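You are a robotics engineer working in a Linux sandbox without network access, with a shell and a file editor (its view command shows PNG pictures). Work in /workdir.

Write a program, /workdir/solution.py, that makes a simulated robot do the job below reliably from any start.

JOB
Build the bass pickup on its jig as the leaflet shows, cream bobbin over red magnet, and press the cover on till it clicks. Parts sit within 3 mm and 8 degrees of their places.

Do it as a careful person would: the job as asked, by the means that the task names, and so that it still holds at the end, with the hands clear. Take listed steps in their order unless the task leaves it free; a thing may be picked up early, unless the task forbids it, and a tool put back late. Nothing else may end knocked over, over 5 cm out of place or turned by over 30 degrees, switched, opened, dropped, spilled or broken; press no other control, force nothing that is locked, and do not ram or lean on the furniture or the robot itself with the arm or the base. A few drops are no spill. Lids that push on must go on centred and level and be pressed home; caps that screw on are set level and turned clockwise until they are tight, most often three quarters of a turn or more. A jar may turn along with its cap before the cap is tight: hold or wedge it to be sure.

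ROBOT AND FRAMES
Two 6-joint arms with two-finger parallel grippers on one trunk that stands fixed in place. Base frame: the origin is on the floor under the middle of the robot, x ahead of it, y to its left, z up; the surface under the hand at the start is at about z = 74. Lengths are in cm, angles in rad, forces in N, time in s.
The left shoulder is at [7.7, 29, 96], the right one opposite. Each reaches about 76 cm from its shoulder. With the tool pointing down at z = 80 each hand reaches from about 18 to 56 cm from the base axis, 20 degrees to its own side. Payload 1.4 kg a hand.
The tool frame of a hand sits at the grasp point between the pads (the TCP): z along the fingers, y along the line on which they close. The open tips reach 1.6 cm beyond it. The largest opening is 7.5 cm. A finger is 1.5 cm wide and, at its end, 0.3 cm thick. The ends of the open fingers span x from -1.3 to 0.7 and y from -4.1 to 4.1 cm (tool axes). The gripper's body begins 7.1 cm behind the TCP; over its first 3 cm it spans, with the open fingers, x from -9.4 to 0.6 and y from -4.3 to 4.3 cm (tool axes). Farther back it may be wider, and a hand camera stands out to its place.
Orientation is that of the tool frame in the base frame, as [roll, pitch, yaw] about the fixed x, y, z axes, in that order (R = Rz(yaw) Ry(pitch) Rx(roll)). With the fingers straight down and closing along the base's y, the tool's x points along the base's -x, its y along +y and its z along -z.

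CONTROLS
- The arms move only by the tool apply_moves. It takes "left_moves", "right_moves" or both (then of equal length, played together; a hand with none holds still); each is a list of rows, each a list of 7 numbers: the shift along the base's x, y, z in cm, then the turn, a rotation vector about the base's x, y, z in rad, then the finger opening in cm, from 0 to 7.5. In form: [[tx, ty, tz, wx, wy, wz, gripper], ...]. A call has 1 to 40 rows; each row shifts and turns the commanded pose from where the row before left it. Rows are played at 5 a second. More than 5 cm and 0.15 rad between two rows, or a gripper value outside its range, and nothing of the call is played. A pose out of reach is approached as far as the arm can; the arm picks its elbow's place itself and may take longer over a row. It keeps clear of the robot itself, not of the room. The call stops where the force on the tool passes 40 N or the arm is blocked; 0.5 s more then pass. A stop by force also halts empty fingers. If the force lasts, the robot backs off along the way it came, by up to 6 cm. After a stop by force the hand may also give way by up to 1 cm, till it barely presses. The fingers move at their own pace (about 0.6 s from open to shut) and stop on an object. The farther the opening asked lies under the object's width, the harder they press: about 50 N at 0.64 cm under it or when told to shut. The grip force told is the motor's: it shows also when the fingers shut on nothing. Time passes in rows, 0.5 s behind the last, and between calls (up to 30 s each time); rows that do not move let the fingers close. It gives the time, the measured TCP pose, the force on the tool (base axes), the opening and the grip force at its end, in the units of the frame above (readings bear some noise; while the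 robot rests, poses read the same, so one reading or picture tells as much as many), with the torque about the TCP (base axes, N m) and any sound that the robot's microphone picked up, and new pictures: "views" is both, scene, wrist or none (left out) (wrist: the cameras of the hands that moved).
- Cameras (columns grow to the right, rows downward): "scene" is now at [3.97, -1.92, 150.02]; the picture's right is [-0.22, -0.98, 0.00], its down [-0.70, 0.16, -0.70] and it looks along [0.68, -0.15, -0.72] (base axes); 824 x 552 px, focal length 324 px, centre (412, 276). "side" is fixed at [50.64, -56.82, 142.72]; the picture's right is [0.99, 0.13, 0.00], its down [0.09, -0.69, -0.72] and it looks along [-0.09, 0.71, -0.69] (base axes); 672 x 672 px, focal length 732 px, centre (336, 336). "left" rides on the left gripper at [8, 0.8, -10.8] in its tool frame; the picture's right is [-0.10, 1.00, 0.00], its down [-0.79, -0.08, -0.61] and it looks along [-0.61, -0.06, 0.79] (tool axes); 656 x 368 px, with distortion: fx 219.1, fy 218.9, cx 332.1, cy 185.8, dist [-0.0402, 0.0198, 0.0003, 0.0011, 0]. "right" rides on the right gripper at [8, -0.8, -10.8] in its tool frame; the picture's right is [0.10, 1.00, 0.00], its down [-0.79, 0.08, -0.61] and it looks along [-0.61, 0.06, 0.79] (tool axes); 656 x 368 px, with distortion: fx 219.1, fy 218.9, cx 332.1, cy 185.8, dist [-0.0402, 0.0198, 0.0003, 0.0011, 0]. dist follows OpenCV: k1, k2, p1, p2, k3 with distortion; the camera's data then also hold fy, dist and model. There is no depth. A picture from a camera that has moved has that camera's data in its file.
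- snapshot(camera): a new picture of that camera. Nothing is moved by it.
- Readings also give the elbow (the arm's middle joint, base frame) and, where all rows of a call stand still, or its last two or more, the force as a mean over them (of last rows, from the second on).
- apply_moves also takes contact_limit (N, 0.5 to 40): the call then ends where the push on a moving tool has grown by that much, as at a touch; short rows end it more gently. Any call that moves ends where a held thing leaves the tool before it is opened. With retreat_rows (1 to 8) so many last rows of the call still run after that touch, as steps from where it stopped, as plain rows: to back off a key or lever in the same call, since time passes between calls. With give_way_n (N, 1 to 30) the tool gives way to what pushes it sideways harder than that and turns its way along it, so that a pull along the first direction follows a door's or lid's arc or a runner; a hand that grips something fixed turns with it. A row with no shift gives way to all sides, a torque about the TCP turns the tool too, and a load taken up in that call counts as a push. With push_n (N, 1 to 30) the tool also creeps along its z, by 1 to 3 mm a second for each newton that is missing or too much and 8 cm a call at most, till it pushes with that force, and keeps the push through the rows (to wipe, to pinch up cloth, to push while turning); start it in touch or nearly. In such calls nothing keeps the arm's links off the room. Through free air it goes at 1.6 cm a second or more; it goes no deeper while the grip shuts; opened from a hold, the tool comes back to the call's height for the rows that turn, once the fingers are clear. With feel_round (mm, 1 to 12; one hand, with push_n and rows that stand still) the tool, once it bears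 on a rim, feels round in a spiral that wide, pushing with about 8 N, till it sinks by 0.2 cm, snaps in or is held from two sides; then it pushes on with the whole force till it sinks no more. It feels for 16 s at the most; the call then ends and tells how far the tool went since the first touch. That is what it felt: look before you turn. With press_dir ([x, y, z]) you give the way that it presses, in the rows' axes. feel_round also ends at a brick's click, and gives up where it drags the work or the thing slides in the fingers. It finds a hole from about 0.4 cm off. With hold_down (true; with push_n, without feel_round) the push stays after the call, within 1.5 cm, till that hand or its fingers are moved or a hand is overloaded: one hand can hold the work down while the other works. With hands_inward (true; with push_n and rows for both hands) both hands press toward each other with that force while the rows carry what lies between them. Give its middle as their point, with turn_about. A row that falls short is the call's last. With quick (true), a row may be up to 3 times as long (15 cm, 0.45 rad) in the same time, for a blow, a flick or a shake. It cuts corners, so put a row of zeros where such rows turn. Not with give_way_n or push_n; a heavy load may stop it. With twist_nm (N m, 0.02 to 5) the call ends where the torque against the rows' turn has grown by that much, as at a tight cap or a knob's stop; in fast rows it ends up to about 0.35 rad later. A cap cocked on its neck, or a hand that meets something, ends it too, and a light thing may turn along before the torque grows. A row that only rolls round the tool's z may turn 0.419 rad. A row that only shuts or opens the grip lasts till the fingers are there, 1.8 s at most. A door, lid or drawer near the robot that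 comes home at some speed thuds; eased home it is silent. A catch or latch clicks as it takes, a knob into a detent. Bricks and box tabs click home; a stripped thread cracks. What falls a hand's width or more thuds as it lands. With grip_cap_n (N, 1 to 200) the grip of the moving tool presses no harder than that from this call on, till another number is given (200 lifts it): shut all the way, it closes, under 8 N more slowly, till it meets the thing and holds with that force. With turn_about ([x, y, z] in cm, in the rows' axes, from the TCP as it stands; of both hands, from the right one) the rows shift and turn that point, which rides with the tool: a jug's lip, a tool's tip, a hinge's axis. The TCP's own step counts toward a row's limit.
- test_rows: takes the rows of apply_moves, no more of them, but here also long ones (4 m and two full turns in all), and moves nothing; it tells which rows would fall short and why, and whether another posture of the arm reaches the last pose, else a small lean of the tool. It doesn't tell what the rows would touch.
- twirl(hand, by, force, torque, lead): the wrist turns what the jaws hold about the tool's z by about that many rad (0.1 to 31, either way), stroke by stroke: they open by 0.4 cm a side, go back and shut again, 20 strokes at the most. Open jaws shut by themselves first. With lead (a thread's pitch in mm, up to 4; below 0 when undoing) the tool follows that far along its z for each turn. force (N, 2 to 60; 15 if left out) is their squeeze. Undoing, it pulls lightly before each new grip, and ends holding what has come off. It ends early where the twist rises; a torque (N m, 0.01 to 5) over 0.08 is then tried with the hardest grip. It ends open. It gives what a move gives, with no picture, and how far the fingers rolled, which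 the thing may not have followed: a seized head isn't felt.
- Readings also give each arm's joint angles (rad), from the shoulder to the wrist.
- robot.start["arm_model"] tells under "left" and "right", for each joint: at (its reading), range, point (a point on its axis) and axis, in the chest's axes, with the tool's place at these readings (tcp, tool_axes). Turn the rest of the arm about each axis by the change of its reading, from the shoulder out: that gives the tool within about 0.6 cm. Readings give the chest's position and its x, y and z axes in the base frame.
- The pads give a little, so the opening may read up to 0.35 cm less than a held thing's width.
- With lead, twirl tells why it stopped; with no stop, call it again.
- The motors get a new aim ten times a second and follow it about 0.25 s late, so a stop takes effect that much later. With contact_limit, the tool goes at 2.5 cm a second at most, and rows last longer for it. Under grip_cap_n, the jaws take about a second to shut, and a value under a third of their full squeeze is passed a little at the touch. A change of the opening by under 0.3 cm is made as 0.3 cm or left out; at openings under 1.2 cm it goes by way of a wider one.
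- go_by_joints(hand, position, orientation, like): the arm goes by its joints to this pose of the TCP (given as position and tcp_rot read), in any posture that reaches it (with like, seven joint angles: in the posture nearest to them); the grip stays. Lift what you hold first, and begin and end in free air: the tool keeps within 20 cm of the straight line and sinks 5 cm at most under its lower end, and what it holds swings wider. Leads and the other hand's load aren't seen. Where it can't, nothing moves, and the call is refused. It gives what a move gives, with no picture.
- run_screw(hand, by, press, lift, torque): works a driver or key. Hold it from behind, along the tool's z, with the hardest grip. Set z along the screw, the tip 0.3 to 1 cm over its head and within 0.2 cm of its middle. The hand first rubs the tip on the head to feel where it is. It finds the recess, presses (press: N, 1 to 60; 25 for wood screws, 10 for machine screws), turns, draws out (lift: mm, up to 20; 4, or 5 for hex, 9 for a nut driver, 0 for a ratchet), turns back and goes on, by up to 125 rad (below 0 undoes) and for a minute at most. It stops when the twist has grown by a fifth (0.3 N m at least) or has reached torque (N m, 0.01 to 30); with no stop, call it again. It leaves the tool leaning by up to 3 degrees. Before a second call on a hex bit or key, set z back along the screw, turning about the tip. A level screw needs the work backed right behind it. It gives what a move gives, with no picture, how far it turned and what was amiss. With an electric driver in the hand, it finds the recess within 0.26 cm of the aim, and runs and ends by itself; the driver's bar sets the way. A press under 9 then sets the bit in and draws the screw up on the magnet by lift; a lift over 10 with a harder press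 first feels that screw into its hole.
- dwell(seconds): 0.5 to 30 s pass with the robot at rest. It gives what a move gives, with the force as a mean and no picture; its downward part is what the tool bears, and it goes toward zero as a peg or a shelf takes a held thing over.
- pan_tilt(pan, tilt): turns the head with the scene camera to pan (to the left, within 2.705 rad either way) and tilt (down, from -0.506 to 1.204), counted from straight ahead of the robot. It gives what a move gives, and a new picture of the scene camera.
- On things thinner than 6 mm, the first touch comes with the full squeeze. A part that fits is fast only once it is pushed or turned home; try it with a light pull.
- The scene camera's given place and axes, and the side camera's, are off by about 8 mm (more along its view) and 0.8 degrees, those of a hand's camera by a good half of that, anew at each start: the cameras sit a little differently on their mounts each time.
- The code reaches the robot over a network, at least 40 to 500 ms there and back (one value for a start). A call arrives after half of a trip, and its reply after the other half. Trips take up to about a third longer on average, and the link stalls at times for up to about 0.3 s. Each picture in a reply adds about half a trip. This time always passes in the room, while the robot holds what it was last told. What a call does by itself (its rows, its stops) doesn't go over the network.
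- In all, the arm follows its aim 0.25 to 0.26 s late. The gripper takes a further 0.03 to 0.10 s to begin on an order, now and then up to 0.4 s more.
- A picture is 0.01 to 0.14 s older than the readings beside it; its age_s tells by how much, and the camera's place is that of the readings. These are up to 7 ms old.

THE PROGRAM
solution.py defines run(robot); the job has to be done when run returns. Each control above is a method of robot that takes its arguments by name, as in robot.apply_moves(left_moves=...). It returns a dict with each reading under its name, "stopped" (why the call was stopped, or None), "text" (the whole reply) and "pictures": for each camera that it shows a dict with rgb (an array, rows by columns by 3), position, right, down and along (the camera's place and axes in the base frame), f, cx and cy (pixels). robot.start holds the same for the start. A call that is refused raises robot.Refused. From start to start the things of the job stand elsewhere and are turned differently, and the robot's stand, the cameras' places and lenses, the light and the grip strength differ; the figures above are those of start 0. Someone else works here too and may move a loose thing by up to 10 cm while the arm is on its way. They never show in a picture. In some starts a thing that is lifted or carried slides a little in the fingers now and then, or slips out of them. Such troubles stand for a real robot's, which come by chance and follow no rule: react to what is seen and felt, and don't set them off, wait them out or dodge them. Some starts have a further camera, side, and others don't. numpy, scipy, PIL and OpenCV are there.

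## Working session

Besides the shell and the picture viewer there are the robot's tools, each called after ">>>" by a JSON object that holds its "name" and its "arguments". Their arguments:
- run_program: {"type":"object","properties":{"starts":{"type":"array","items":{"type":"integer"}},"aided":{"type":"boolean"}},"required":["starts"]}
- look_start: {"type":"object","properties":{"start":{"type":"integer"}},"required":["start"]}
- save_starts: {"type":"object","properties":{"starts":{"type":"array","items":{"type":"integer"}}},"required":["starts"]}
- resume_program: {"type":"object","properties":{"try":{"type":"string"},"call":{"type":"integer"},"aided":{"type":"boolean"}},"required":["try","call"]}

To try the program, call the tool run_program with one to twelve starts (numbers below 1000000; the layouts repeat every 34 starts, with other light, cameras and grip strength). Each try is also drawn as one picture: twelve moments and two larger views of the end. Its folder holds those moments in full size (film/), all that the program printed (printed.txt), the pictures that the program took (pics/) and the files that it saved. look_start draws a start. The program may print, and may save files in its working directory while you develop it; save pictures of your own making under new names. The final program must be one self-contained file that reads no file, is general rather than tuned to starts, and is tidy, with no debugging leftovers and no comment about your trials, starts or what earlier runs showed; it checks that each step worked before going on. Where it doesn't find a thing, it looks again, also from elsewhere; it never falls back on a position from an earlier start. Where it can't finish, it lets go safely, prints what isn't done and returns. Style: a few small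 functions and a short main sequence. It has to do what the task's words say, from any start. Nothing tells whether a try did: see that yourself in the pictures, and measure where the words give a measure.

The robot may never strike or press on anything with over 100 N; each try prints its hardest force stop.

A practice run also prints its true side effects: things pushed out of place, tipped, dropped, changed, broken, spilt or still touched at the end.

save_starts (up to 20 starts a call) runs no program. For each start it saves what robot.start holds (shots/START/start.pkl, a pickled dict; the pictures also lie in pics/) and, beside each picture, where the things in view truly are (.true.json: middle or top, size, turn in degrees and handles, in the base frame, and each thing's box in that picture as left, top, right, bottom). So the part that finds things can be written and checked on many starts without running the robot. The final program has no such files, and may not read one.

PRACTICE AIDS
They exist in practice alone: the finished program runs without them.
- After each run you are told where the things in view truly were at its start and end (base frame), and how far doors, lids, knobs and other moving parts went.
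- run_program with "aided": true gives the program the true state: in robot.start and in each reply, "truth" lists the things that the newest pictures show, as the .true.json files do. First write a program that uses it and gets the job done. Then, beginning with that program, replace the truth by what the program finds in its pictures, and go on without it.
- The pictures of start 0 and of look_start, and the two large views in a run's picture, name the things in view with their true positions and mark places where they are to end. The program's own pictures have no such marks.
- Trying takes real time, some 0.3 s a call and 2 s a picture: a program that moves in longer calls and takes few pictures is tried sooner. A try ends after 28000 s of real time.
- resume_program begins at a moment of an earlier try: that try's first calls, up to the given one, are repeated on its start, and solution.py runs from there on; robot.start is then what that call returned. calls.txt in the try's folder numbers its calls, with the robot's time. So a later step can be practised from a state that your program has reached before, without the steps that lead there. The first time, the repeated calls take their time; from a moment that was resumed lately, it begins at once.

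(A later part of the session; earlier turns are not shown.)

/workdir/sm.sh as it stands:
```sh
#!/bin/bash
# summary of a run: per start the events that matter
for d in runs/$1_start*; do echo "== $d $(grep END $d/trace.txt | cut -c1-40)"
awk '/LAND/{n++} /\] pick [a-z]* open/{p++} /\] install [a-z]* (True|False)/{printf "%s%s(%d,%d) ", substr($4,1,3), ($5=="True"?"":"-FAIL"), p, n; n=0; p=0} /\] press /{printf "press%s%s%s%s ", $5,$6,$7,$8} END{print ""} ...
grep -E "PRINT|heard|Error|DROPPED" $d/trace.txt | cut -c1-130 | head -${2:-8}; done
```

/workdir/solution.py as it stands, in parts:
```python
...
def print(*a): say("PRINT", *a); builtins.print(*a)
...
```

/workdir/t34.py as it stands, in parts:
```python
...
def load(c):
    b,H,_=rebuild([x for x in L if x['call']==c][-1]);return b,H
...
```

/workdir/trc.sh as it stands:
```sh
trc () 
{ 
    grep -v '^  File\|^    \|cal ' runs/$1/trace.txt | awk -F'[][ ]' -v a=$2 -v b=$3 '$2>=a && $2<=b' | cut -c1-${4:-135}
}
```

>>> {"name": "run_program", "arguments": {"starts": [51,54,55,56,59,60,61,62,63,64], "aided": true}}

```text
start 51: the program ran to its end; ended at 1014 s after 405 calls; force stops 0; side effects: none; picture: runs/027_start51/film.png
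truly, at the start (base frame, cm): brass base plate middle [44.0, 14.2, 76.0], turned -90.0 degrees; red bar magnet middle [49.2, 13.5, 74.3], turned -85.0 degrees; cream bobbin middle [39.3, 1.5, 74.6], turned -109.0 degrees; blue bar magnet middle [54.4, 13.7, 75.2], turned -94.0 degrees; black bobbin middle [43.4, -11.1, 74.6], turned -71.0 degrees; pole piece middle [48.6, -14.1, 75.5], turned -90.0 degrees; pole piece middle [48.6, -17.9, 75.5], turned -90.0 degrees; pole piece middle [52.2, -14.1, 75.5], turned -90.0 degrees; pole piece middle [52.2, -17.9, 75.5], turned -90.0 degrees; pole piece middle [55.8, -14.1, 75.5], turned -90.0 degrees; pole piece middle [55.8, -17.9, 75.5], turned -90.0 degrees; pole piece middle [59.4, -14.1, 75.5], turned -90.0 degrees; pole piece middle [59.4, -17.9, 75.5], turned -90.0 degrees; bass pickup cover middle [61.4, 19.2, 75.0], turned -85.0 degrees; thumb nut middle [42.1, 48.1, 89.7], turned -90.0 degrees; valve cage middle [42.1, 38.0, 86.0], turned -90.0 degrees
truly, at the end (base frame, cm): brass base plate middle [53.5, -1.0, 76.8], turned -90.0 degrees; red bar magnet middle [52.4, -1.2, 76.5], turned 90.0 degrees; cream bobbin middle [52.4, -1.1, 77.4], turned -90.0 degrees; blue bar magnet middle [54.6, -1.1, 76.5], turned -90.0 degrees; black bobbin middle [54.6, -1.1, 77.4], turned -90.0 degrees; pole piece middle [54.6, -0.1, 77.7], turned -91.0 degrees; pole piece middle [54.6, 1.9, 77.7], turned -90.0 degrees; pole piece middle [54.6, -4.0, 77.7], turned -90.0 degrees; pole piece middle [54.6, -2.0, 77.7], turned -91.0 degrees; pole piece middle [52.4, -0.1, 77.7], turned -90.0 degrees; pole piece middle [52.4, 1.9, 77.7], turned -90.0 degrees; pole piece middle [52.4, -4.0, 77.7], turned -90.0 degrees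; pole piece middle [52.4, -2.1, 77.7], turned -90.0 degrees; bass pickup cover middle [53.5, -1.0, 77.3], turned -90.0 degrees; thumb nut middle [42.1, 27.9, 89.7], turned -90.0 degrees; valve cage middle [42.1, 38.0, 86.0], turned -90.0 degrees
truly, parts that move: amplifier tone knob turns from -135 (shut) to 135 (open) degrees: -135 at the start, -135 to -135 on the way, -135 at the end
red: it is not where it was seen; trying again
The pickup is built and its cover has clicked.

start 54: the program ran to its end; ended at 1094 s after 445 calls; force stops 0; side effects: none; picture: runs/027_start54/film.png
truly, at the start (base frame, cm): brass base plate middle [44.0, 14.2, 76.0], turned -90.0 degrees; red bar magnet middle [48.4, 14.1, 74.3], turned -93.0 degrees; cream bobbin middle [41.6, -0.4, 74.6], turned -71.0 degrees; blue bar magnet middle [55.0, 14.5, 75.2], turned -88.0 degrees; black bobbin middle [41.9, -17.1, 74.6], turned -58.0 degrees; pole piece middle [48.6, -14.1, 75.5], turned -90.0 degrees; pole piece middle [48.6, -17.9, 75.5], turned -90.0 degrees; pole piece middle [52.2, -14.1, 75.5], turned -90.0 degrees; pole piece middle [52.2, -17.9, 75.5], turned -90.0 degrees; pole piece middle [55.8, -14.1, 75.5], turned -90.0 degrees; pole piece middle [55.8, -17.9, 75.5], turned -90.0 degrees; pole piece middle [59.4, -14.1, 75.5], turned -90.0 degrees; pole piece middle [59.4, -17.9, 75.5], turned -90.0 degrees; bass pickup cover middle [61.3, 19.2, 75.0], turned -83.0 degrees; thumb nut middle [42.1, 27.9, 89.7], turned -90.0 degrees; flannel middle [35.5, -53.4, 76.0], its own corners [[31.9, -41.4, 74.2], [35.3, -52.5, 74.1], [46.6, -61.9, 75.8], [30.9, -51.9, 74.2]], 24% lying open
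truly, at the end (base frame, cm): brass base plate middle [53.5, -1.0, 76.8], turned -90.0 degrees; red bar magnet middle [52.4, -1.0, 76.5], turned 91.0 degrees; cream bobbin middle [52.4, -0.9, 77.4], turned -90.0 degrees; blue bar magnet middle [54.6, -0.8, 76.5], turned -90.0 degrees; black bobbin middle [54.5, -1.0, 77.4], turned -90.0 degrees; pole piece middle [54.5, 0.0, 77.7], turned -90.0 degrees; pole piece middle [54.5, 2.0, 77.7], turned -89.0 degrees; pole piece middle [54.6, -3.9, 77.7], turned -92.0 degrees; pole piece middle [54.6, -2.0, 77.7], turned -91.0 degrees; pole piece middle [52.4, 0.0, 77.7], turned -91.0 degrees; pole piece middle [52.4, 2.0, 77.7], turned -90.0 degrees; pole piece middle [52.4, -3.9, 77.7], turned -91.0 degrees; pole piece middle [52.4, -1.9, 77.7], turned -91.0 degrees; bass pickup cover middle [53.5, -1.0, 77.3], turned -90.0 degrees; thumb nut middle [42.1, 27.9, 89.7], turned -90.0 degrees; valve cage middle [42.1, 38.0, 86.0], turned -90.0 degrees
truly, parts that move: amplifier tone knob turns from -135 (shut) to 135 (open) degrees: -135 at the start, -135 to -135 on the way, -135 at the end
The pickup is built and its cover has clicked.

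start 55: the program ran to its end; ended at 1063 s after 426 calls; force stops 0; side effects: none; picture: runs/027_start55/film.png
truly, at the start (base frame, cm): brass base plate middle [44.0, 14.2, 76.0], turned -90.0 degrees; red bar magnet middle [49.2, 14.5, 74.3], turned -90.0 degrees; cream bobbin middle [44.5, 1.3, 74.6], turned -77.0 degrees; blue bar magnet middle [55.1, 14.2, 75.2], turned -90.0 degrees; black bobbin middle [34.5, -3.7, 74.6], turned -107.0 degrees; pole piece middle [48.6, -14.1, 75.5], turned -90.0 degrees; pole piece middle [48.6, -17.9, 75.5], turned -90.0 degrees; pole piece middle [52.2, -14.1, 75.5], turned -90.0 degrees; pole piece middle [52.2, -17.9, 75.5], turned -90.0 degrees; pole piece middle [55.8, -14.1, 75.5], turned -90.0 degrees; pole piece middle [55.8, -17.9, 75.5], turned -90.0 degrees; pole piece middle [59.4, -14.1, 75.5], turned -81.0 degrees; pole piece middle [59.4, -17.9, 75.5], turned -90.0 degrees; bass pickup cover middle [61.7, 17.7, 75.0], turned -91.0 degrees; thumb nut middle [42.1, 48.1, 89.7], turned -90.0 degrees; valve cage middle [42.1, 38.0, 86.0], turned -90.0 degrees
truly, at the end (base frame, cm): brass base plate middle [53.5, -1.0, 76.8], turned -90.0 degrees; red bar magnet middle [52.3, -1.1, 76.5], turned 90.0 degrees; cream bobbin middle [52.4, -1.0, 77.4], turned -90.0 degrees; blue bar magnet middle [54.6, -1.1, 76.5], turned -90.0 degrees; black bobbin middle [54.5, -1.0, 77.4], turned -90.0 degrees; pole piece middle [54.5, -0.1, 77.7], turned -90.0 degrees; pole piece middle [54.5, 1.9, 77.7], turned -91.0 degrees; pole piece middle [54.5, -4.0, 77.7], turned -90.0 degrees; pole piece middle [54.5, -2.0, 77.7], turned -91.0 degrees; pole piece middle [52.4, -0.1, 77.7],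 turned -90.0 degrees; pole piece middle [52.3, 1.9, 77.7], turned -82.0 degrees; pole piece middle [52.4, -4.0, 77.7], turned -79.0 degrees; pole piece middle [52.4, -2.0, 77.7], turned -91.0 degrees; bass pickup cover middle [53.5, -1.0, 77.3], turned -90.0 degrees; thumb nut middle [42.1, 27.9, 89.7], turned -90.0 degrees; valve cage middle [42.1, 38.0, 86.0], turned -90.0 degrees
truly, parts that move: amplifier tone knob turns from -135 (shut) to 135 (open) degrees: -135 at the start, -135 to -135 on the way, -135 at the end
cover: it is not in the hand; trying again
The pickup is built and its cover has clicked.

start 56: the program ran to its end; ended at 1123 s after 436 calls; force stops 0; side effects: none; picture: runs/027_start56/film.png
truly, at the start (base frame, cm): brass base plate middle [44.0, 14.2, 76.0], turned -90.0 degrees; red bar magnet middle [42.4, 2.2, 74.3], turned -97.0 degrees; cream bobbin middle [37.8, -0.6, 74.6], turned -104.0 degrees; blue bar magnet middle [54.8, 13.9, 75.2], turned -92.0 degrees; black bobbin middle [42.8, -16.3, 74.6], turned -84.0 degrees; pole piece middle [48.6, -14.1, 75.5], turned -90.0 degrees; pole piece middle [48.6, -17.9, 75.5], turned -90.0 degrees; pole piece middle [52.2, -14.1, 75.5], turned -90.0 degrees; pole piece middle [52.2, -17.9, 75.5], turned -90.0 degrees; pole piece middle [55.8, -14.1, 75.5], turned -90.0 degrees; pole piece middle [55.8, -17.9, 75.5], turned -90.0 degrees; pole piece middle [59.4, -14.1, 75.5], turned -90.0 degrees; pole piece middle [59.4, -17.9, 75.5], turned -90.0 degrees; bass pickup cover middle [60.8, 19.2, 75.0], turned -101.0 degrees; thumb nut middle [42.1, 48.1, 89.7], turned -90.0 degrees; valve cage middle [42.1, 38.0, 86.0], turned -90.0 degrees
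truly, at the end (base frame, cm): brass base plate middle [53.5, -1.0, 76.8], turned -90.0 degrees; red bar magnet middle [52.4, -0.9, 76.5], turned -90.0 degrees; cream bobbin middle [52.4, -1.0, 77.4], turned -90.0 degrees; blue bar magnet middle [54.6, -1.0, 76.5], turned -90.0 degrees; black bobbin middle [54.5, -1.0, 77.4], turned -90.0 degrees; pole piece middle [54.6, 0.0, 77.7], turned -91.0 degrees; pole piece middle [54.6, 2.0, 77.7], turned -91.0 degrees; pole piece middle [54.6, -3.9, 77.7], turned -90.0 degrees; pole piece middle [54.6, -1.9, 77.7], turned -92.0 degrees; pole piece middle [52.4, 0.0, 77.7], turned -90.0 degrees; pole piece middle [52.4, 1.9, 77.7], turned -88.0 degrees; pole piece middle [52.4, -3.9, 77.7], turned -91.0 degrees; pole piece middle [52.4, -2.0, 77.7], turned -90.0 degrees; bass pickup cover middle [53.5, -1.0, 77.3], turned -90.0 degrees; thumb nut middle [42.1, 27.9, 89.7], turned -90.0 degrees; valve cage middle [42.1, 38.0, 86.0], turned -90.0 degrees
truly, parts that move: amplifier tone knob turns from -135 (shut) to 135 (open) degrees: -135 at the start, -135 to -135 on the way, -135 at the end
The pickup is built and its cover has clicked.

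start 59: the program ran to its end; ended at 988 s after 406 calls; force stops 0; side effects: none; picture: runs/027_start59/film.png
truly, at the start (base frame, cm): brass base plate middle [44.0, 14.2, 76.0], turned -90.0 degrees; red bar magnet middle [51.0, 13.9, 75.2], turned -88.0 degrees; cream bobbin middle [42.3, 0.2, 74.6], turned -96.0 degrees; blue bar magnet middle [55.1, 14.2, 75.2], turned -90.0 degrees; black bobbin middle [34.9, 0.1, 74.6], turned -120.0 degrees; pole piece middle [48.6, -14.1, 75.5], turned -90.0 degrees; pole piece middle [48.6, -17.9, 75.5], turned -90.0 degrees; pole piece middle [52.2, -14.1, 75.5], turned -90.0 degrees; pole piece middle [52.2, -17.9, 75.5], turned -90.0 degrees; pole piece middle [55.8, -14.1, 75.5], turned -90.0 degrees; pole piece middle [55.8, -17.9, 75.5], turned -90.0 degrees; pole piece middle [59.4, -14.1, 75.5], turned -90.0 degrees; pole piece middle [59.4, -17.9, 75.5], turned -90.0 degrees; bass pickup cover middle [64.9, 8.9, 75.0], turned -117.0 degrees; thumb nut middle [42.1, 48.1, 89.7], turned -90.0 degrees; valve cage middle [42.1, 38.0, 86.0], turned -90.0 degrees
truly, at the end (base frame, cm): brass base plate middle [53.5, -1.0, 76.8], turned -90.0 degrees; red bar magnet middle [52.4, -1.0, 76.5], turned 90.0 degrees; cream bobbin middle [52.4, -0.9, 77.4], turned -90.0 degrees; blue bar magnet middle [54.5, -1.1, 76.5], turned -90.0 degrees; black bobbin middle [54.5, -0.9, 77.4], turned -90.0 degrees; pole piece middle [54.5, 0.0, 77.7], turned -90.0 degrees; pole piece middle [54.5, 2.0, 77.7], turned -89.0 degrees; pole piece middle [54.6, -3.9, 77.7], turned -89.0 degrees; pole piece middle [54.5, -1.9, 77.7], turned -89.0 degrees; pole piece middle [52.4, 0.0, 77.7], turned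 -90.0 degrees; pole piece middle [52.4, 2.0, 77.7], turned -90.0 degrees; pole piece middle [52.4, -3.9, 77.7], turned -90.0 degrees; pole piece middle [52.4, -1.9, 77.7], turned -91.0 degrees; bass pickup cover middle [53.5, -1.0, 77.3], turned -90.0 degrees; thumb nut middle [42.1, 27.9, 89.7], turned -90.0 degrees; valve cage middle [42.1, 38.0, 86.0], turned -90.0 degrees
The pickup is built and its cover has clicked.

start 60: the program ran to its end; ended at 1072 s after 421 calls; force stops 0; side effects: none; picture: runs/027_start60/film.png
truly, at the start (base frame, cm): brass base plate middle [44.0, 14.2, 76.0], turned -90.0 degrees; red bar magnet middle [49.4, 14.2, 74.6], turned -90.0 degrees; cream bobbin middle [43.4, 2.5, 74.6], turned -82.0 degrees; blue bar magnet middle [55.7, 14.3, 75.2], turned -78.0 degrees; black bobbin middle [37.6, -12.1, 74.6], turned -109.0 degrees; pole piece middle [48.6, -14.1, 75.5], turned -90.0 degrees; pole piece middle [48.6, -17.9, 75.5], turned -90.0 degrees; pole piece middle [52.2, -14.1, 75.5], turned -90.0 degrees; pole piece middle [52.2, -17.9, 75.5], turned -90.0 degrees; pole piece middle [55.8, -14.1, 75.5], turned -90.0 degrees; pole piece middle [55.8, -17.9, 75.5], turned -90.0 degrees; pole piece middle [59.4, -14.1, 75.5], turned -90.0 degrees; pole piece middle [59.4, -17.9, 75.5], turned -90.0 degrees; bass pickup cover middle [61.5, 13.6, 75.0], turned -86.0 degrees; thumb nut middle [42.1, 27.9, 89.7], turned -90.0 degrees; rectifier valve middle [42.1, 32.0, 82.6], turned -90.0 degrees
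truly, at the end (base frame, cm): brass base plate middle [53.5, -1.0, 76.8], turned -90.0 degrees; red bar magnet middle [52.4, -1.0, 76.5], turned 90.0 degrees; cream bobbin middle [52.4, -1.0, 77.4], turned -90.0 degrees; blue bar magnet middle [54.6, -0.9, 76.5], turned 90.0 degrees; black bobbin middle [54.5, -1.0, 77.4], turned -90.0 degrees; pole piece middle [54.6, -0.1, 77.7], turned -91.0 degrees; pole piece middle [54.6, 1.9, 77.7], turned -90.0 degrees; pole piece middle [54.5, -4.0, 77.7], turned -91.0 degrees; pole piece middle [54.6, -2.0, 77.7], turned -90.0 degrees; pole piece middle [52.4, -0.1, 77.7], turned -90.0 degrees; pole piece middle [52.4, 1.9, 77.7], turned -89.0 degrees; pole piece middle [52.4, -4.0, 77.7], turned -89.0 degrees; pole piece middle [52.4, -2.0, 77.7], turned -90.0 degrees; bass pickup cover middle [53.5, -1.0, 77.3], turned -90.0 degrees; thumb nut middle [42.1, 27.9, 89.7], turned -90.0 degrees; valve cage middle [42.1, 38.0, 86.0], turned -90.0 degrees
truly, parts that move: amplifier tone knob turns from -135 (shut) to 135 (open) degrees: -135 at the start, -135 to -135 on the way, -135 at the end
The pickup is built and its cover has clicked.

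start 61: the program ran to its end; ended at 1297 s after 465 calls; force stops 0; side effects: none; picture: runs/027_start61/film.png
truly, at the start (base frame, cm): brass base plate middle [44.0, 14.2, 76.0], turned -90.0 degrees; red bar magnet middle [49.6, 18.5, 74.3], turned -91.0 degrees; cream bobbin middle [38.1, 1.7, 74.6], turned -107.0 degrees; blue bar magnet middle [55.1, 14.2, 75.2], turned -90.0 degrees; black bobbin middle [45.0, -2.9, 74.6], turned -101.0 degrees; pole piece middle [48.6, -14.1, 75.5], turned -90.0 degrees; pole piece middle [48.6, -17.9, 75.5], turned -90.0 degrees; pole piece middle [52.2, -14.1, 75.5], turned -90.0 degrees; pole piece middle [52.2, -17.9, 75.5], turned -90.0 degrees; pole piece middle [55.8, -14.1, 75.5], turned -104.0 degrees; pole piece middle [55.8, -17.9, 75.5], turned -90.0 degrees; pole piece middle [59.4, -14.1, 75.5], turned -90.0 degrees; pole piece middle [59.4, -17.9, 75.5], turned -90.0 degrees; bass pickup cover middle [64.1, 9.7, 75.0], turned -91.0 degrees; thumb nut middle [42.1, 27.9, 89.7], turned -90.0 degrees; flannel middle [35.5, -53.4, 76.0], its own corners [[32.0, -41.4, 74.2], [35.3, -52.5, 74.1], [46.6, -61.9, 75.8], [30.9, -51.8, 74.2]], 24% lying open
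truly, at the end (base frame, cm): brass base plate middle [53.5, -1.0, 76.8], turned -90.0 degrees; red bar magnet middle [52.4, -0.9, 76.5], turned 90.0 degrees; cream bobbin middle [52.3, -1.0, 77.4], turned -90.0 degrees; blue bar magnet middle [54.6, -1.0, 76.5], turned -90.0 degrees; black bobbin middle [54.5, -1.0, 77.4], turned -90.0 degrees; pole piece middle [54.6, 0.0, 77.7], turned -91.0 degrees; pole piece middle [54.6, 1.9, 77.7], turned -92.0 degrees; pole piece middle [54.5, -3.9, 77.7], turned -90.0 degrees; pole piece middle [54.6, -2.0, 77.7], turned -92.0 degrees; pole piece middle [52.3, 0.0, 77.7], turned -102.0 degrees; pole piece middle [52.4, 1.9, 77.7], turned -89.0 degrees; pole piece middle [52.3, -3.9, 77.7], turned -90.0 degrees; pole piece middle [52.4, -2.0, 77.7], turned -90.0 degrees; bass pickup cover middle [53.5, -1.0, 77.3], turned -90.0 degrees; thumb nut middle [42.1, 27.9, 89.7], turned -90.0 degrees; valve cage middle [42.1, 38.0, 86.0], turned -90.0 degrees
truly, parts that move: amplifier tone knob turns from -135 (shut) to 135 (open) degrees: -135 at the start, -135 to -135 on the way, -135 at the end
The pickup is built and its cover has clicked.

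start 62: the program ran to its end; ended at 1133 s after 440 calls; force stops 0; side effects: none; picture: runs/027_start62/film.png
truly, at the start (base frame, cm): brass base plate middle [44.0, 14.2, 76.0], turned -90.0 degrees; red bar magnet middle [49.1, 13.9, 74.6], turned -87.0 degrees; cream bobbin middle [38.3, 1.6, 74.6], turned -102.0 degrees; blue bar magnet middle [56.1, 18.3, 74.6], turned -63.0 degrees; black bobbin middle [42.4, -10.0, 74.6], turned -96.0 degrees; pole piece middle [48.6, -14.1, 75.5], turned -90.0 degrees; pole piece middle [48.6, -17.9, 75.5], turned -90.0 degrees; pole piece middle [52.2, -14.1, 75.5], turned -90.0 degrees; pole piece middle [52.2, -17.9, 75.5], turned -90.0 degrees; pole piece middle [55.8, -14.1, 75.5], turned -90.0 degrees; pole piece middle [55.8, -17.9, 75.5], turned -90.0 degrees; pole piece middle [59.4, -14.1, 75.5], turned -90.0 degrees; pole piece middle [59.4, -17.9, 75.5], turned -90.0 degrees; bass pickup cover middle [62.0, 13.8, 75.0], turned -90.0 degrees; thumb nut middle [42.1, 27.9, 89.7], turned -90.0 degrees; flannel middle [35.5, -53.4, 76.0], its own corners [[32.0, -41.4, 74.2], [35.3, -52.5, 74.1], [46.6, -61.9, 75.8], [30.9, -51.8, 74.2]], 24% lying open
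truly, at the end (base frame, cm): brass base plate middle [53.5, -1.0, 76.8], turned -90.0 degrees; red bar magnet middle [52.4, -0.8, 76.5], turned -90.0 degrees; cream bobbin middle [52.3, -1.0, 77.4], turned -90.0 degrees; blue bar magnet middle [54.6, -1.0, 76.5], turned -90.0 degrees; black bobbin middle [54.5, -1.0, 77.4], turned -90.0 degrees; pole piece middle [54.5, 0.0, 77.7], turned -90.0 degrees; pole piece middle [54.5, 1.9, 77.7], turned -90.0 degrees; pole piece middle [54.6, -3.9, 77.7], turned -90.0 degrees; pole piece middle [54.5, -2.0, 77.7], turned -91.0 degrees; pole piece middle [52.3, 0.0, 77.7], turned -90.0 degrees; pole piece middle [52.3, 1.9, 77.7], turned -90.0 degrees; pole piece middle [52.4, -3.9, 77.7], turned -90.0 degrees; pole piece middle [52.3, -2.0, 77.7], turned -89.0 degrees; bass pickup cover middle [53.5, -1.0, 77.3], turned -90.0 degrees; thumb nut middle [42.1, 27.9, 89.7], turned -90.0 degrees; valve cage middle [42.1, 38.0, 86.0], turned -90.0 degrees
truly, parts that move: amplifier tone knob turns from -135 (shut) to 135 (open) degrees: -135 at the start, -135 to -135 on the way, -135 at the end
The pickup is built and its cover has clicked.

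start 63: the program ran to its end; ended at 1012 s after 381 calls; force stops 0; side effects: none; picture: runs/027_start63/film.png
truly, at the start (base frame, cm): brass base plate middle [44.0, 14.2, 76.0], turned -90.0 degrees; red bar magnet middle [49.1, 15.7, 74.3], turned -84.0 degrees; cream bobbin middle [38.2, -2.4, 74.6], turned -100.0 degrees; blue bar magnet middle [57.6, 14.2, 74.3], turned -88.0 degrees; black bobbin middle [39.4, -13.3, 74.6], turned -82.0 degrees; pole piece middle [48.6, -14.1, 75.5], turned -90.0 degrees; pole piece middle [48.6, -17.9, 75.5], turned -90.0 degrees; pole piece middle [52.2, -14.1, 75.5], turned -90.0 degrees; pole piece middle [52.2, -17.9, 75.5], turned -90.0 degrees; pole piece middle [55.8, -14.1, 75.5], turned -90.0 degrees; pole piece middle [55.8, -17.9, 75.5], turned -90.0 degrees; pole piece middle [59.4, -14.1, 75.5], turned -90.0 degrees; pole piece middle [59.4, -17.9, 75.5], turned -90.0 degrees; bass pickup cover middle [61.8, 12.0, 75.0], turned -103.0 degrees; thumb nut middle [42.1, 48.1, 89.7], turned -90.0 degrees; valve cage middle [42.1, 38.0, 86.0], turned -90.0 degrees
truly, at the end (base frame, cm): brass base plate middle [53.5, -1.0, 76.8], turned -90.0 degrees; red bar magnet middle [52.3, -1.0, 76.5], turned -90.0 degrees; cream bobbin middle [52.4, -1.0, 77.4], turned -90.0 degrees; blue bar magnet middle [54.6, -1.1, 76.5], turned -89.0 degrees; black bobbin middle [54.5, -1.0, 77.4], turned -90.0 degrees; pole piece middle [54.5, 0.0, 77.7], turned -91.0 degrees; pole piece middle [54.5, 1.9, 77.7], turned -92.0 degrees; pole piece middle [54.6, -3.9, 77.7], turned -91.0 degrees; pole piece middle [54.5, -2.0, 77.7], turned -91.0 degrees; pole piece middle [52.3, 0.0, 77.7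], turned -90.0 degrees; pole piece middle [52.4, 1.9, 77.7], turned -90.0 degrees; pole piece middle [52.4, -3.9, 77.7], turned -91.0 degrees; pole piece middle [52.4, -2.0, 77.7], turned -90.0 degrees; bass pickup cover middle [53.5, -1.0, 77.3], turned -89.0 degrees; thumb nut middle [42.1, 27.9, 89.7], turned -90.0 degrees; valve cage middle [42.1, 38.0, 86.0], turned -90.0 degrees
truly, parts that move: amplifier tone knob turns from -135 (shut) to 135 (open) degrees: -135 at the start, -135 to -135 on the way, -135 at the end
The pickup is built and its cover has clicked.

start 64: the program ran to its end; ended at 951 s after 391 calls; force stops 0; side effects: none; picture: runs/027_start64/film.png
truly, at the start (base frame, cm): brass base plate middle [44.0, 14.2, 76.0], turned -90.0 degrees; red bar magnet middle [44.3, 3.4, 74.3], turned -82.0 degrees; cream bobbin middle [38.0, 0.7, 74.6], turned -81.0 degrees; blue bar magnet middle [49.0, 18.6, 74.3], turned -91.0 degrees; black bobbin middle [37.5, -9.7, 74.6], turned -53.0 degrees; pole piece middle [48.6, -14.1, 75.5], turned -86.0 degrees; pole piece middle [48.6, -17.9, 75.5], turned -90.0 degrees; pole piece middle [52.2, -14.1, 75.5], turned -90.0 degrees; pole piece middle [52.2, -17.9, 75.5], turned -90.0 degrees; pole piece middle [55.8, -14.1, 75.5], turned -90.0 degrees; pole piece middle [55.8, -17.9, 75.5], turned -90.0 degrees; pole piece middle [59.4, -14.1, 75.5], turned -90.0 degrees; pole piece middle [59.4, -17.9, 75.5], turned -90.0 degrees; bass pickup cover middle [66.9, 15.9, 75.0], turned -59.0 degrees; flannel middle [35.5, -53.4, 76.0], its own corners [[31.9, -41.4, 74.2], [35.3, -52.5, 74.1], [46.6, -61.9, 75.8], [30.9, -51.9, 74.2]], 24% lying open; thumb nut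 middle [42.1, 27.9, 89.7], turned -90.0 degrees
truly, at the end (base frame, cm): brass base plate middle [53.5, -1.0, 76.8], turned -90.0 degrees; red bar magnet middle [52.4, -1.0, 76.5], turned -90.0 degrees; cream bobbin middle [52.4, -1.0, 77.4], turned -90.0 degrees; blue bar magnet middle [54.6, -1.0, 76.5], turned 90.0 degrees; black bobbin middle [54.5, -1.0, 77.4], turned 90.0 degrees; pole piece middle [54.6, -0.1, 77.7], turned -85.0 degrees; pole piece middle [54.6, 1.9, 77.7], turned -92.0 degrees; pole piece middle [54.6, -4.0, 77.7], turned -90.0 degrees; pole piece middle [54.6, -2.0, 77.7], turned -91.0 degrees; pole piece middle [52.4, -0.1, 77.7], turned -90.0 degrees; pole piece middle [52.4, 1.9, 77.7], turned -90.0 degrees; pole piece middle [52.4, -4.0, 77.7], turned -91.0 degrees; pole piece middle [52.4, -2.0, 77.7], turned -90.0 degrees; bass pickup cover middle [53.5, -1.0, 77.3], turned -90.0 degrees; thumb nut middle [42.1, 27.9, 89.7], turned -90.0 degrees; valve cage middle [42.1, 38.0, 86.0], turned -90.0 degrees
truly, parts that move: amplifier tone knob turns from -135 (shut) to 135 (open) degrees: -135 at the start, -135 to -135 on the way, -135 at the end
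The pickup is built and its cover has clicked.
```

```bash
cd /workdir; rm -rf /tmp/src_027; cp -r src /tmp/src_027; ./sm.sh 027 3 | grep -v "heard: snap\|is built" | cut -c1-230; ls *.png start0/pics
```

```text
== runs/027_start51 [405 1014s] END cpu 42 pics {'left': 31,
pla(1,1) red(2,2) blu(2,2) cre(1,1) bla(1,1) pol(1,1) pol(1,1) pol(1,2) pol(1,1) pol(1,1) pol(1,1) pol(1,1) pol(1,1) cov(1,1) press(True,('l',21.8,10.5)) 
[65 182s] PRINT red: it is not where it was seen; trying again
== runs/027_start54 [445 1094s] END cpu 48 pics {'left': 62,
pla(1,1) red(2,2) blu(3,1) cre(1,1) bla(1,1) pol(1,1) pol(1,4) pol(1,2) pol(1,2) pol(1,1) pol(1,1) pol(1,1) pol(1,2) cov(1,2) press(True,('l',21.6,10.4)) 
== runs/027_start55 [426 1063s] END cpu 42 pics {'left': 34,
pla(1,1) red(2,2) blu(2,1) cre(1,1) bla(1,6) pol(1,1) pol(1,1) pol(1,1) pol(1,1) pol(1,1) pol(1,1) pol(1,1) pol(1,2) cov(1,1) press(True,('l',21.9,11.1)) 
[390 988s] PRINT cover: it is not in the hand; trying again
== runs/027_start56 [436 1123s] END cpu 45 pics {'left': 73,
pla(1,1) red(3,1) blu(2,1) cre(1,2) bla(1,3) pol(1,1) pol(1,2) pol(1,1) pol(1,1) pol(1,2) pol(1,2) pol(1,1) pol(1,2) cov(1,2) press(True,('l',21.4,11.2)) 
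== runs/027_start59 [406 988s] END cpu 43 pics {'left': 46, 
pla(1,1) red(2,2) blu(2,1) cre(1,2) bla(1,1) pol(1,1) pol(1,1) pol(1,1) pol(1,1) pol(1,1) pol(1,1) pol(1,1) pol(1,1) cov(1,4) press(True,('l',22.4,10.6)) 
== runs/027_start60 [421 1072s] END cpu 45 pics {'left': 32,
pla(1,1) red(2,1) blu(2,1) cre(1,2) bla(1,7) pol(1,1) pol(1,1) pol(1,1) pol(1,2) pol(1,1) pol(1,1) pol(1,1) pol(1,2) cov(1,1) press(True,('l',22.0,10.6)) 
== runs/027_start61 [465 1297s] END cpu 47 pics {'left': 48,
pla(1,1) red(2,1) blu(3,1) cre(1,1) bla(2,11) pol(1,1) pol(1,2) pol(1,1) pol(1,1) pol(1,1) pol(1,1) pol(1,1) pol(1,3) cov(1,1) press(True,('l',19.5,10.6)) 
== runs/027_start62 [440 1133s] END cpu 52 pics {'left': 33,
pla(1,1) red(2,3) blu(2,1) cre(1,1) bla(1,3) pol(1,1) pol(1,1) pol(1,2) pol(1,1) pol(1,2) pol(1,2) pol(1,1) pol(1,2) cov(1,1) press(True,('l',20.0,10.5)) 
== runs/027_start63 [381 1012s] END cpu 41 pics {'left': 72,
pla(1,1) red(2,1) blu(2,3) cre(1,1) bla(1,1) pol(1,1) pol(1,1) pol(1,1) pol(1,1) pol(1,1) pol(1,1) pol(1,1) pol(1,1) cov(1,1) press(True,('l',20.2,10.7)) 
== runs/027_start64 [391 951s] END cpu 41 pics {'left': 22, 
pla(1,1) red(2,1) blu(2,1) cre(1,1) bla(1,1) pol(1,2) pol(1,1) pol(1,1) pol(1,2) pol(1,1) pol(1,1) pol(1,2) pol(1,1) cov(1,1) press(True,('l',22.5,10.5)) 
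m0.png
m1.png

start0/pics:
000_left.json
000_left.png
000_right.json
000_right.png
000_scene.json
000_scene.png
000_side.json
000_side.png
```

```bash
cd /workdir; python3 - <<'E'
import json,cv2,numpy as np,glob
best=[]
for n in range(34):
  for cam in ('side','scene'):
    try:t=json.load(open(f'shots/{n}/pics/000_{cam}.true.json'))['things']
    except: continue
    for x in t:
        if 'leaflet' in x['name']:
            b=x['box'];best.append(((b[2]-b[0])*(b[3]-b[1]),n,cam,b))
best.sort(reverse=True);print(best[:3],[b for b in best if b[2]=='scene'][:2])
E
grep -l leaflet runs/0*/solution.py | head -3; ls runs | head -20
```

```text
[] []
003_start3
004_start1
005_start1
006_start1
007_start1
007_start2
008_start0
008_start15
008_start16
008_start22
008_start26
008_start28
008_start29
008_start3
008_start30
008_start31
008_start32
008_start6
009_start0
009_start15
```

```bash
cd /workdir; grep -l leaflet shots/*/pics/*.true.json | head -3; python3 - <<'E'
import json,glob
for f in sorted(glob.glob('shots/*/pics/*.true.json')):
    t=json.load(open(f))['things']
    for x in t:
        if 'leaflet' in x['name']:print(f,x);break
    else:continue
    break
E
cat start0/pics/000_scene.json | head -30; ls runs/027_start64/film
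```

```text
{"position": [3.97, -1.92, 150.02], "right": [-0.2188, -0.9758, 0.0], "down": [-0.7009, 0.1572, -0.6957], "along": [0.6788, -0.1522, -0.7183], "f": 324.3, "cx": 412.0, "cy": 276.0, "age_s": 0.052}00_0s.png
01_40s.png
02_76s.png
03_102s.png
04_146s.png
05_216s.png
06_312s.png
07_436s.png
08_601s.png
09_707s.png
10_827s.png
11_951s.png
```

View /workdir/runs/027_start64/film.png

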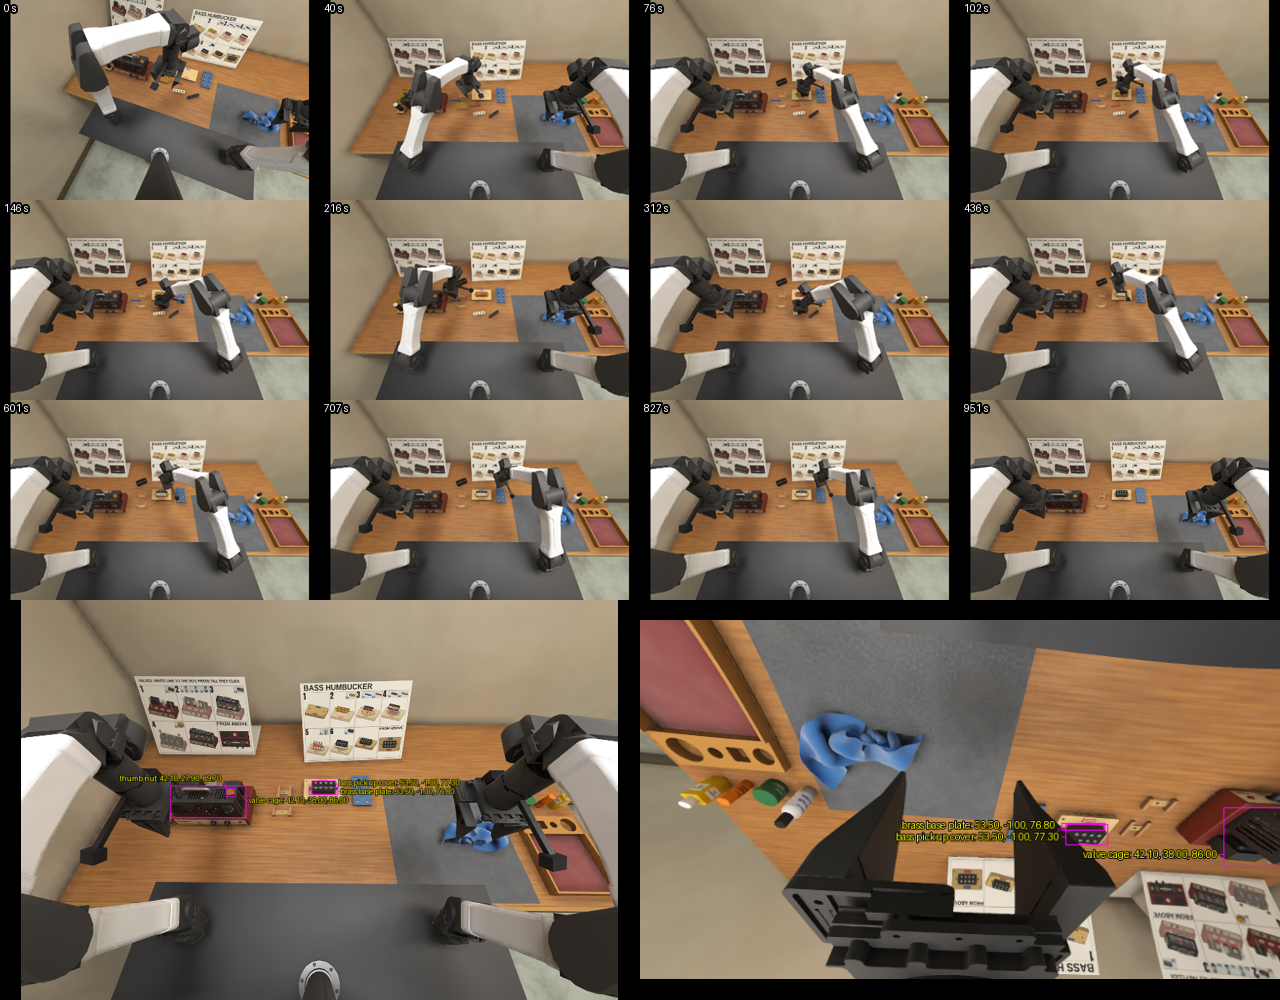

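```bash
cd /workdir; python3 - <<'E'
import cv2,glob,numpy as np,json
best=[]
for f in glob.glob('shots/*/pics/000_*.png')+glob.glob('runs/027_start6[0-4]/pics/*.png'):
    j=json.load(open(f[:-3]+'json'));R=np.array([j['right'],j['down'],j['along']])
    P=(np.array([[81.9,4.2+dy,87.3+dz] for dy in(-17,17) for dz in(-11,11)])-j['position'])@R.T
    if (P[:,2]<5).any():continue
    uv=P[:,:2]/P[:,2:]*j['f']+[j['cx'],j['cy']]
    if (uv<0).any() or (uv>[2*j['cx'],2*j['cy']]).any():continue
    best.append((cv2.contourArea(np.float32(uv[[0,1,3,2]])),f,uv.min(0),uv.max(0)))
best.sort(key=lambda b:-b[0])
for b in best[:6]:print(b)
ims=[]
for a,f,lo,hi in best[:2]:
    im=cv2.imread(f)[max(int(lo[1])-10,0):int(hi[1])+10,max(int(lo[0])-10,0):int(hi[0])+10];ims.append(cv2.resize(im,(760,600),interpolation=cv2.INTER_CUBIC))
cv2.imwrite('m0.png',np.hstack(ims))
E
```

```text
(54976.68556407778, 'runs/027_start64/pics/411_left.png', array([ 57.79172809, 154.94831359]), array([369.7664531 , 355.32533373]))
(44321.66297083604, 'runs/027_start61/pics/491_left.png', array([270.51171748, 142.83193259]), array([549.43745085, 364.61309246]))
(41274.58569267241, 'runs/027_start61/pics/486_left.png', array([267.94401162, 121.20162465]), array([536.68810758, 329.73692333]))
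(39987.609427683055, 'runs/027_start63/pics/406_left.png', array([297.32182113, 143.71460218]), array([565.44337326, 368.08277146]))
(38835.2224271422, 'runs/027_start63/pics/401_left.png', array([296.58980805, 124.87024406]), array([563.72810119, 340.4500536 ]))
(37873.20980038945, 'runs/027_start64/pics/219_right.png', array([ 57.89231401, 177.8923487 ]), array([340.64392591, 371.18170418]))
```

View /workdir/m0.png

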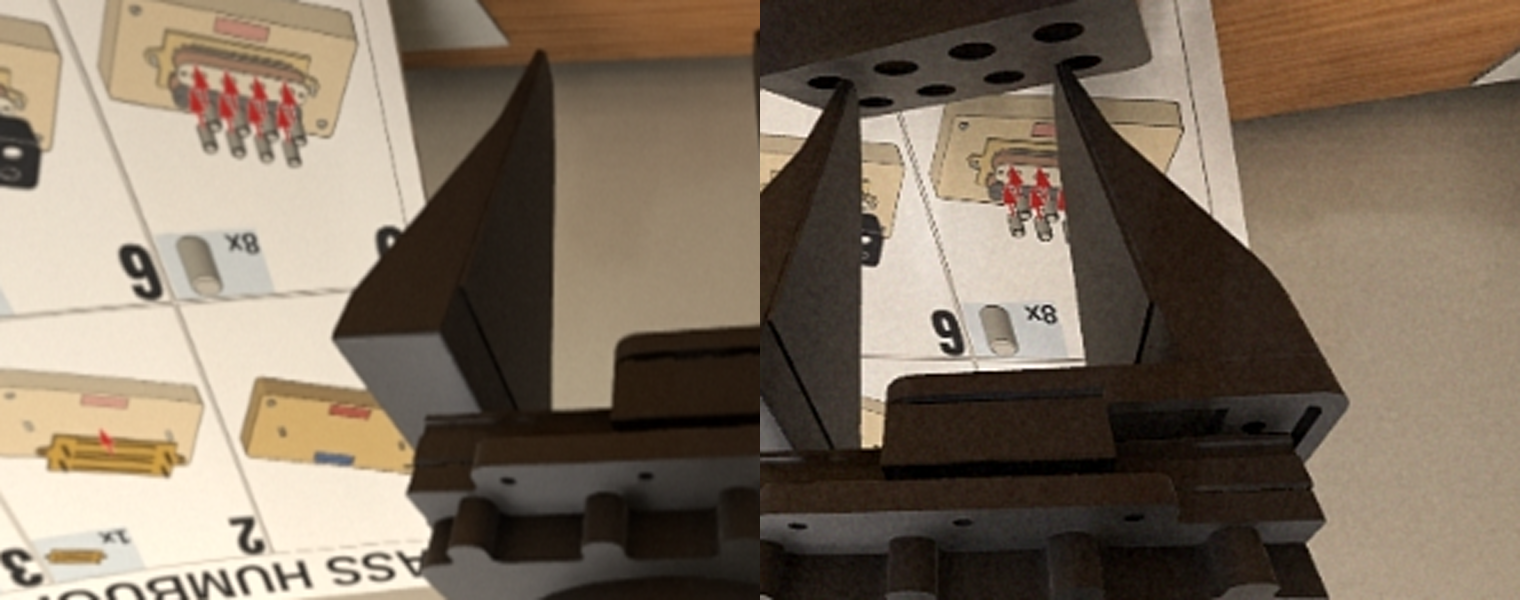

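```bash
cd /workdir; . ./trc.sh; for s in 55 60 61; do echo "--- $s"; awk '/install cream/{f=1;next} /install black/{f=0;print} f' runs/027_start$s/trace.txt | grep -v "cal " | cut -c1-150 | sed 's/ [0-9.]*\/-\?[0-9.]* \?//g' | head -40; done; trc 027_start55 378 410 170
```

```text
--- 55
[150 389s]   r black 0.43#12(0.39) [0.73/227 dh 0.11] dat[34.42 -2.45 74.57] 73 0
[150 389s] plan black right True tilt 40 yaw 73 at [0.   0.   0.18] q [ 39.  26. 135. -19.  71. -30.]
[151 393s]   r black 0.54#0 [0.60/351 dh 0.17] dat[34.53 -2.53 74.62] 73 0
[153 397s]   r black 0.52#0 [0.49/356 dh 0.17] dat[34.57 -2.49 74.62] 73 0
[158 410s]   r black* 0.49#0 [0.54/353 dh 0.17] d
[158 410s] pick black open 1.97 corner [-0.06  0.03  0.03]
[163 426s]   LAND [0.63/292 dh 0.13]0.03/0.050.01/0.11 from [-0.04 -0.03  1.26] to [ 0.12  0.01  0.84  0.58 -0.35  0.09] F3.7
[167 438s]   LAND [0.58/293 dh 0.08]0.11/-0.37from [-0.05  0.06  1.24] to [0.05 0.1  0.81 0.37 0.06 0.06] F4.3
[169 444s]   LAND [0.61/295 dh 0.08]from [0.1  0.04 1.24] to [0.16 0.07 0.79 0.43 0.05 0.13] F4.1
[172 453s]   LAND [0.62/291 dh 0.16]0.05/0.06 from [-0.09 -0.01  1.22] to [ 0.08 -0.01  0.82  0.48 -0.4   0.17] F5.0
[177 468s]   LAND [0.60/294 dh 0.09]0.11/-0.100.05/0.02 from [-0.01  0.15  1.15] to [0.04 0.18 0.81 0.59 0.01 0.11] F5.8
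[179 474s]   LAND [0.58/285 dh 0.09]from [-0.   -0.22  1.18] to [ 0.09 -0.18  0.48  0.34 -0.24  0.07] F5.4
[182 479s]   release [-0.01  0.04  0.1 ] [0.41 0.06 0.12] [0.48 0.1  2.58] sag [ -2.   4. -17.  10.  -5.  -5.]
[185 484s]   r black 0.53#6(0.54) [0.69/406 dh 0.16] dOFF[ 0.05 -0.01 -0.04  0.01 -0.02 -0.12]
[185 484s] install black True
--- 60
[155 417s]   r black 0.63#12(0.64) [0.77/420 dh 0.27] dat[ 37.58 -12.85  74.58] 71 0
[155 417s] plan black right True tilt 43 yaw 71 at [0.   0.   0.18] q [ 18.  26. 137. -13.  57. -41.]
[156 421s]   r black 0.74#0 [0.70/397 dh 0.13] dat[ 37.57 -12.84  74.6 ] 71 0
[158 425s]   r black 0.74#0 [0.64/321 dh 0.10] dat[ 37.54 -12.83  74.61] 71 0
[162 435s]   r black* 0.67#0 [0.66/359 dh 0.07] d
[162 435s] pick black open 1.98 corner [ 0.01 -0.   -0.  ]
[167 451s]   LAND [0.70/296 dh 0.10]0.16/-0.060.08/0.07 from [-0.    0.01  1.21] to [ 0.03  0.01  0.57  0.23 -0.23  0.17] F1.8
[171 464s]   LAND [0.70/295 dh 0.07]0.07/0.33from [ 0.   -0.05  1.27] to [ 0.03 -0.01  0.53  0.74 -0.14  0.03] F4.2
[175 476s]   LAND [0.70/306 dh 0.06]0.07/0.09from [-0.    0.13  1.18] to [ 0.14  0.17  0.73  0.25 -0.25  0.  ] F3.6
[177 482s]   LAND [0.71/301 dh 0.07]from [ 0.02 -0.1   0.96] to [ 0.05 -0.08  0.72  0.08  0.14  0.17] F4.0
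[180 491s]   LAND [0.70/300 dh 0.08]0.03/0.06 from [-0.18  0.11  1.21] to [ 0.01  0.21  0.76  0.67 -0.34  0.11] F4.9
[183 500s]   LAND [0.73/296 dh 0.07]0.04/-0.15 from [-0.02 -0.39  1.05] to [-0.   -0.4   0.78  0.48 -0.16  0.05] F3.9
[187 512s]   LAND [0.65/296 dh 0.07]0.11/-0.06from [0.01 0.   1.21] to [ 0.04  0.02  0.51  0.23 -0.29 -0.03] F3.2
[190 516s]   release [0.03 0.01 0.06] [0.3  0.12 0.13] [0.53 0.21 3.12] sag [  0.   7. -20.   7. -11.  -8.]
[193 522s]   r black 0.67#6(0.68) [0.77/410 dh 0.15] dOFF[ 0.04  0.02 -0.03  0.05 -0.02 -0.08]
[193 522s] install black True
--- 61
[164 466s]   r black 0.44#12(0.45) [0.65/418 dh 0.04] dat[44.38 -1.89 74.54] 79 0
[164 466s] plan black right True tilt 43 yaw 79 at [0.   0.   0.18] q [ 26.  42. 105.   3.  55. -46.]
[165 471s]   r black 0.55#0 [0.58/347 dh 0.23] dat[44.39 -1.8  74.53] 79 0
[167 475s]   r black 0.52#0 [0.53/306 dh 0.10] dat[44.39 -1.75 74.54] 79 0
[170 483s] pick black open 1.97 corner [ 0.01 -0.02  0.28]
[171 487s]   r black* 0.45#0 [0.63/292 dh 0.16] d
[174 496s]   LAND [0.60/304 dh 0.08]0.05/0.090.01/0.09 from [-0.06  0.01  1.25] to [0.03 0.04 0.7  0.48 0.29 0.11] F3.1
[176 503s]   LAND [0.57/304 dh 0.08]from [-0.08 -0.07  1.12] to [ 0.02 -0.01  0.7   0.2  -0.1  -0.1 ] F4.3
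[178 509s]   LAND [0.60/308 dh 0.07]from [ 0.02 -0.05  1.07] to [ 0.1  -0.01  0.69  0.14 -0.15  0.12] F3.2
[181 519s]   LAND [0.60/312 dh 0.08]0.03/0.01 from [-0.   -0.04  1.14] to [ 0.15  0.05  0.7   0.19 -0.39  0.07] F4.7
[187 540s]   LAND [0.59/312 dh 0.07]0.12/0.280.11/0.09 from [0.19 0.14 1.25] to [ 0.18  0.15  0.72  0.59 -0.24  0.18] F3.1
[189 546s]   LAND [0.59/294 dh 0.08]from [ 0.07 -0.29  1.17] to [ 0.14 -0.31  0.69  0.17  0.1   0.11] F4.4
[192 556s]   LAND [0.59/301 dh 0.06]0.05/0.03 from [-0.15 -0.05  1.19] to [-0.06 -0.07  0.7   0.16 -0.09 -0.19] F3.8
[195 566s]   LAND [0.58/303 dh 0.07]0.05/-0.03 from [ 0.04 -0.1   1.13] to [ 0.11 -0.15  0.73  0.46 -0.23 -0.02] F3.3
[203 586s]   release [0.04 0.08 0.03] [0.04 0.07 0.03] [0.36 0.34 3.04] sag [ 1. -3. -5. -7. -5.  4.]
[203 586s] put_aside black None
[206 593s]   r black 0.49#12(0.50) [0.70/305 dh 0.08] dat[37.52  0.06 74.69] 91 0
[206 593s] plan black right True tilt 43 yaw 91 at [0.   0.   0.18] q [ 31.  37. 114.   3.  52. -53.]
[207 597s]   r black 0.56#0 [0.67/250 dh 0.14] dat[37.52  0.11 74.66] 91 0
[209 602s]   r black 0.58#0 [0.59/215 dh 0.11] dat[37.48  0.15 74.68] 91 0
[212 610s]   r black* 0.47#0 [0.61/256 dh 0.10] d
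[212 610s] pick black open 1.97 corner [-0.08 -0.01  0.1 ]
[215 620s]   r black* 0.45#0 [0.56/302 dh 0.07] d
[216 624s]   r black* 0.44#0 [0.56/300 dh 0.04] d
[219 634s]   LAND [0.57/303 dh 0.08]0.12/-0.020.01/0.11 from [-0.06 -0.08  1.25] to [ 0.08 -0.    0.72  0.53  0.03  0.06] F3.8
[220 637s]   r black* 0.44#0 [0.57/302 dh 0.11] d
[224 650s]   LAND [0.59/302 dh 0.08]0.06/0.030.06/-0.11 from [-0.14 -0.04  1.05] to [ 0.04  0.04  0.71  0.52 -0.05 -0.05] F3.3
[226 657s]   LAND [0.52/300 dh 0.05]from [-0.07  0.11  1.22] to [ 0.01  0.2   0.49  0.42 -0.13  0.02] F2.8
[229 662s]   release [-0.    0.05  0.05] [0.43 0.23 0.1 ] [0.59 0.37 2.9 ] sag [  2.  -6.   9. -11.  -4.  -0.]
[232 669s]   r black 0.52#6(0.52) [0.67/402 dh 0.04] dOFF[ 0.02  0.05 -0.05 -0.02  0.    0.12]
[232 669s] install black True
[380 962s]   r pole 0.49#0 [0.60/639 dh 0.07] d 0.45/1.1 OFF[-0.04 -0.01 -0.05  0.22 -0.83 -0.  ]
[380 962s] install pole True
[384 974s]   l cover 0.68#4(0.68) [0.60/661 dh 0.18] d 0.70/0.9 at[61.72 18.96 75.03] 89 0
[384 974s] plan cover left True tilt 38 yaw 20 at [0.   0.   0.65] q [ 17.  54.  77.  12. 109.  30.]
[385 977s]   l cover 0.71#0 [0.74/12 0.74/12 dh 0.00] d 0.19/0.3 at[61.78 19.01 75.2 ] 89 0
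[387 981s]   l cover 0.68#0 [0.00/0 0.00/0 dh 0.00] d 0.38/0.3 at[61.78 19.35 75.01] 89 0
[390 988s] pick MISHAP it is not in the hand
[390 988s] PRINT cover: it is not in the hand; trying again
[393 995s]   l cover 0.68#4(0.68) [0.60/655 dh 0.26] d 0.77/0.3 at[61.94 19.91 75.03] -87 0
[393 995s] plan cover left True tilt 43 yaw 23 at [0.   0.   0.65] q [ 17.  53.  83.   5. 114.  32.]
[394 998s]   l cover 0.68#0 [0.00/0 0.00/0 dh 0.00] d 0.29/0.4 at[61.96 19.66 75.18] -87 0
[396 1002s]   l cover 0.66#0 [0.00/0 0.00/0 dh 0.00] d 0.37/0.4 at[62.01 19.98 75.01] -87 0
[399 1009s]   l cover* 0.74#0 [0.00/0 0.00/0 dh 0.00] d 0.23/0.7 
[399 1009s] pick cover open 5.02 corner [-0.05  0.08  0.83]
[404 1026s]   LAND [0.65/220 dh 0.06] 0.02/-0.02 0.14/0.14 0.08/-0.35 0.05/0.06 from [-0.1   0.04  2.69] to [-0.09  0.11  0.82 -0.    0.09  0.07] F0.8
[407 1030s]   release [ 0.04  0.01 -0.22] [ 0.07  0.02 -0.2 ] [ 0.27 -0.12  2.65] sag [ -1.  -3. -16.  12.  -1.   0.]
[409 1035s]   l cover 0.50#2(0.52) [0.70/276 dh 0.17] d 0.80/179.9 OFF[ 0.06 -0.08  0.03 -0.02  0.02 -0.12]
[409 1035s] install cover True
```

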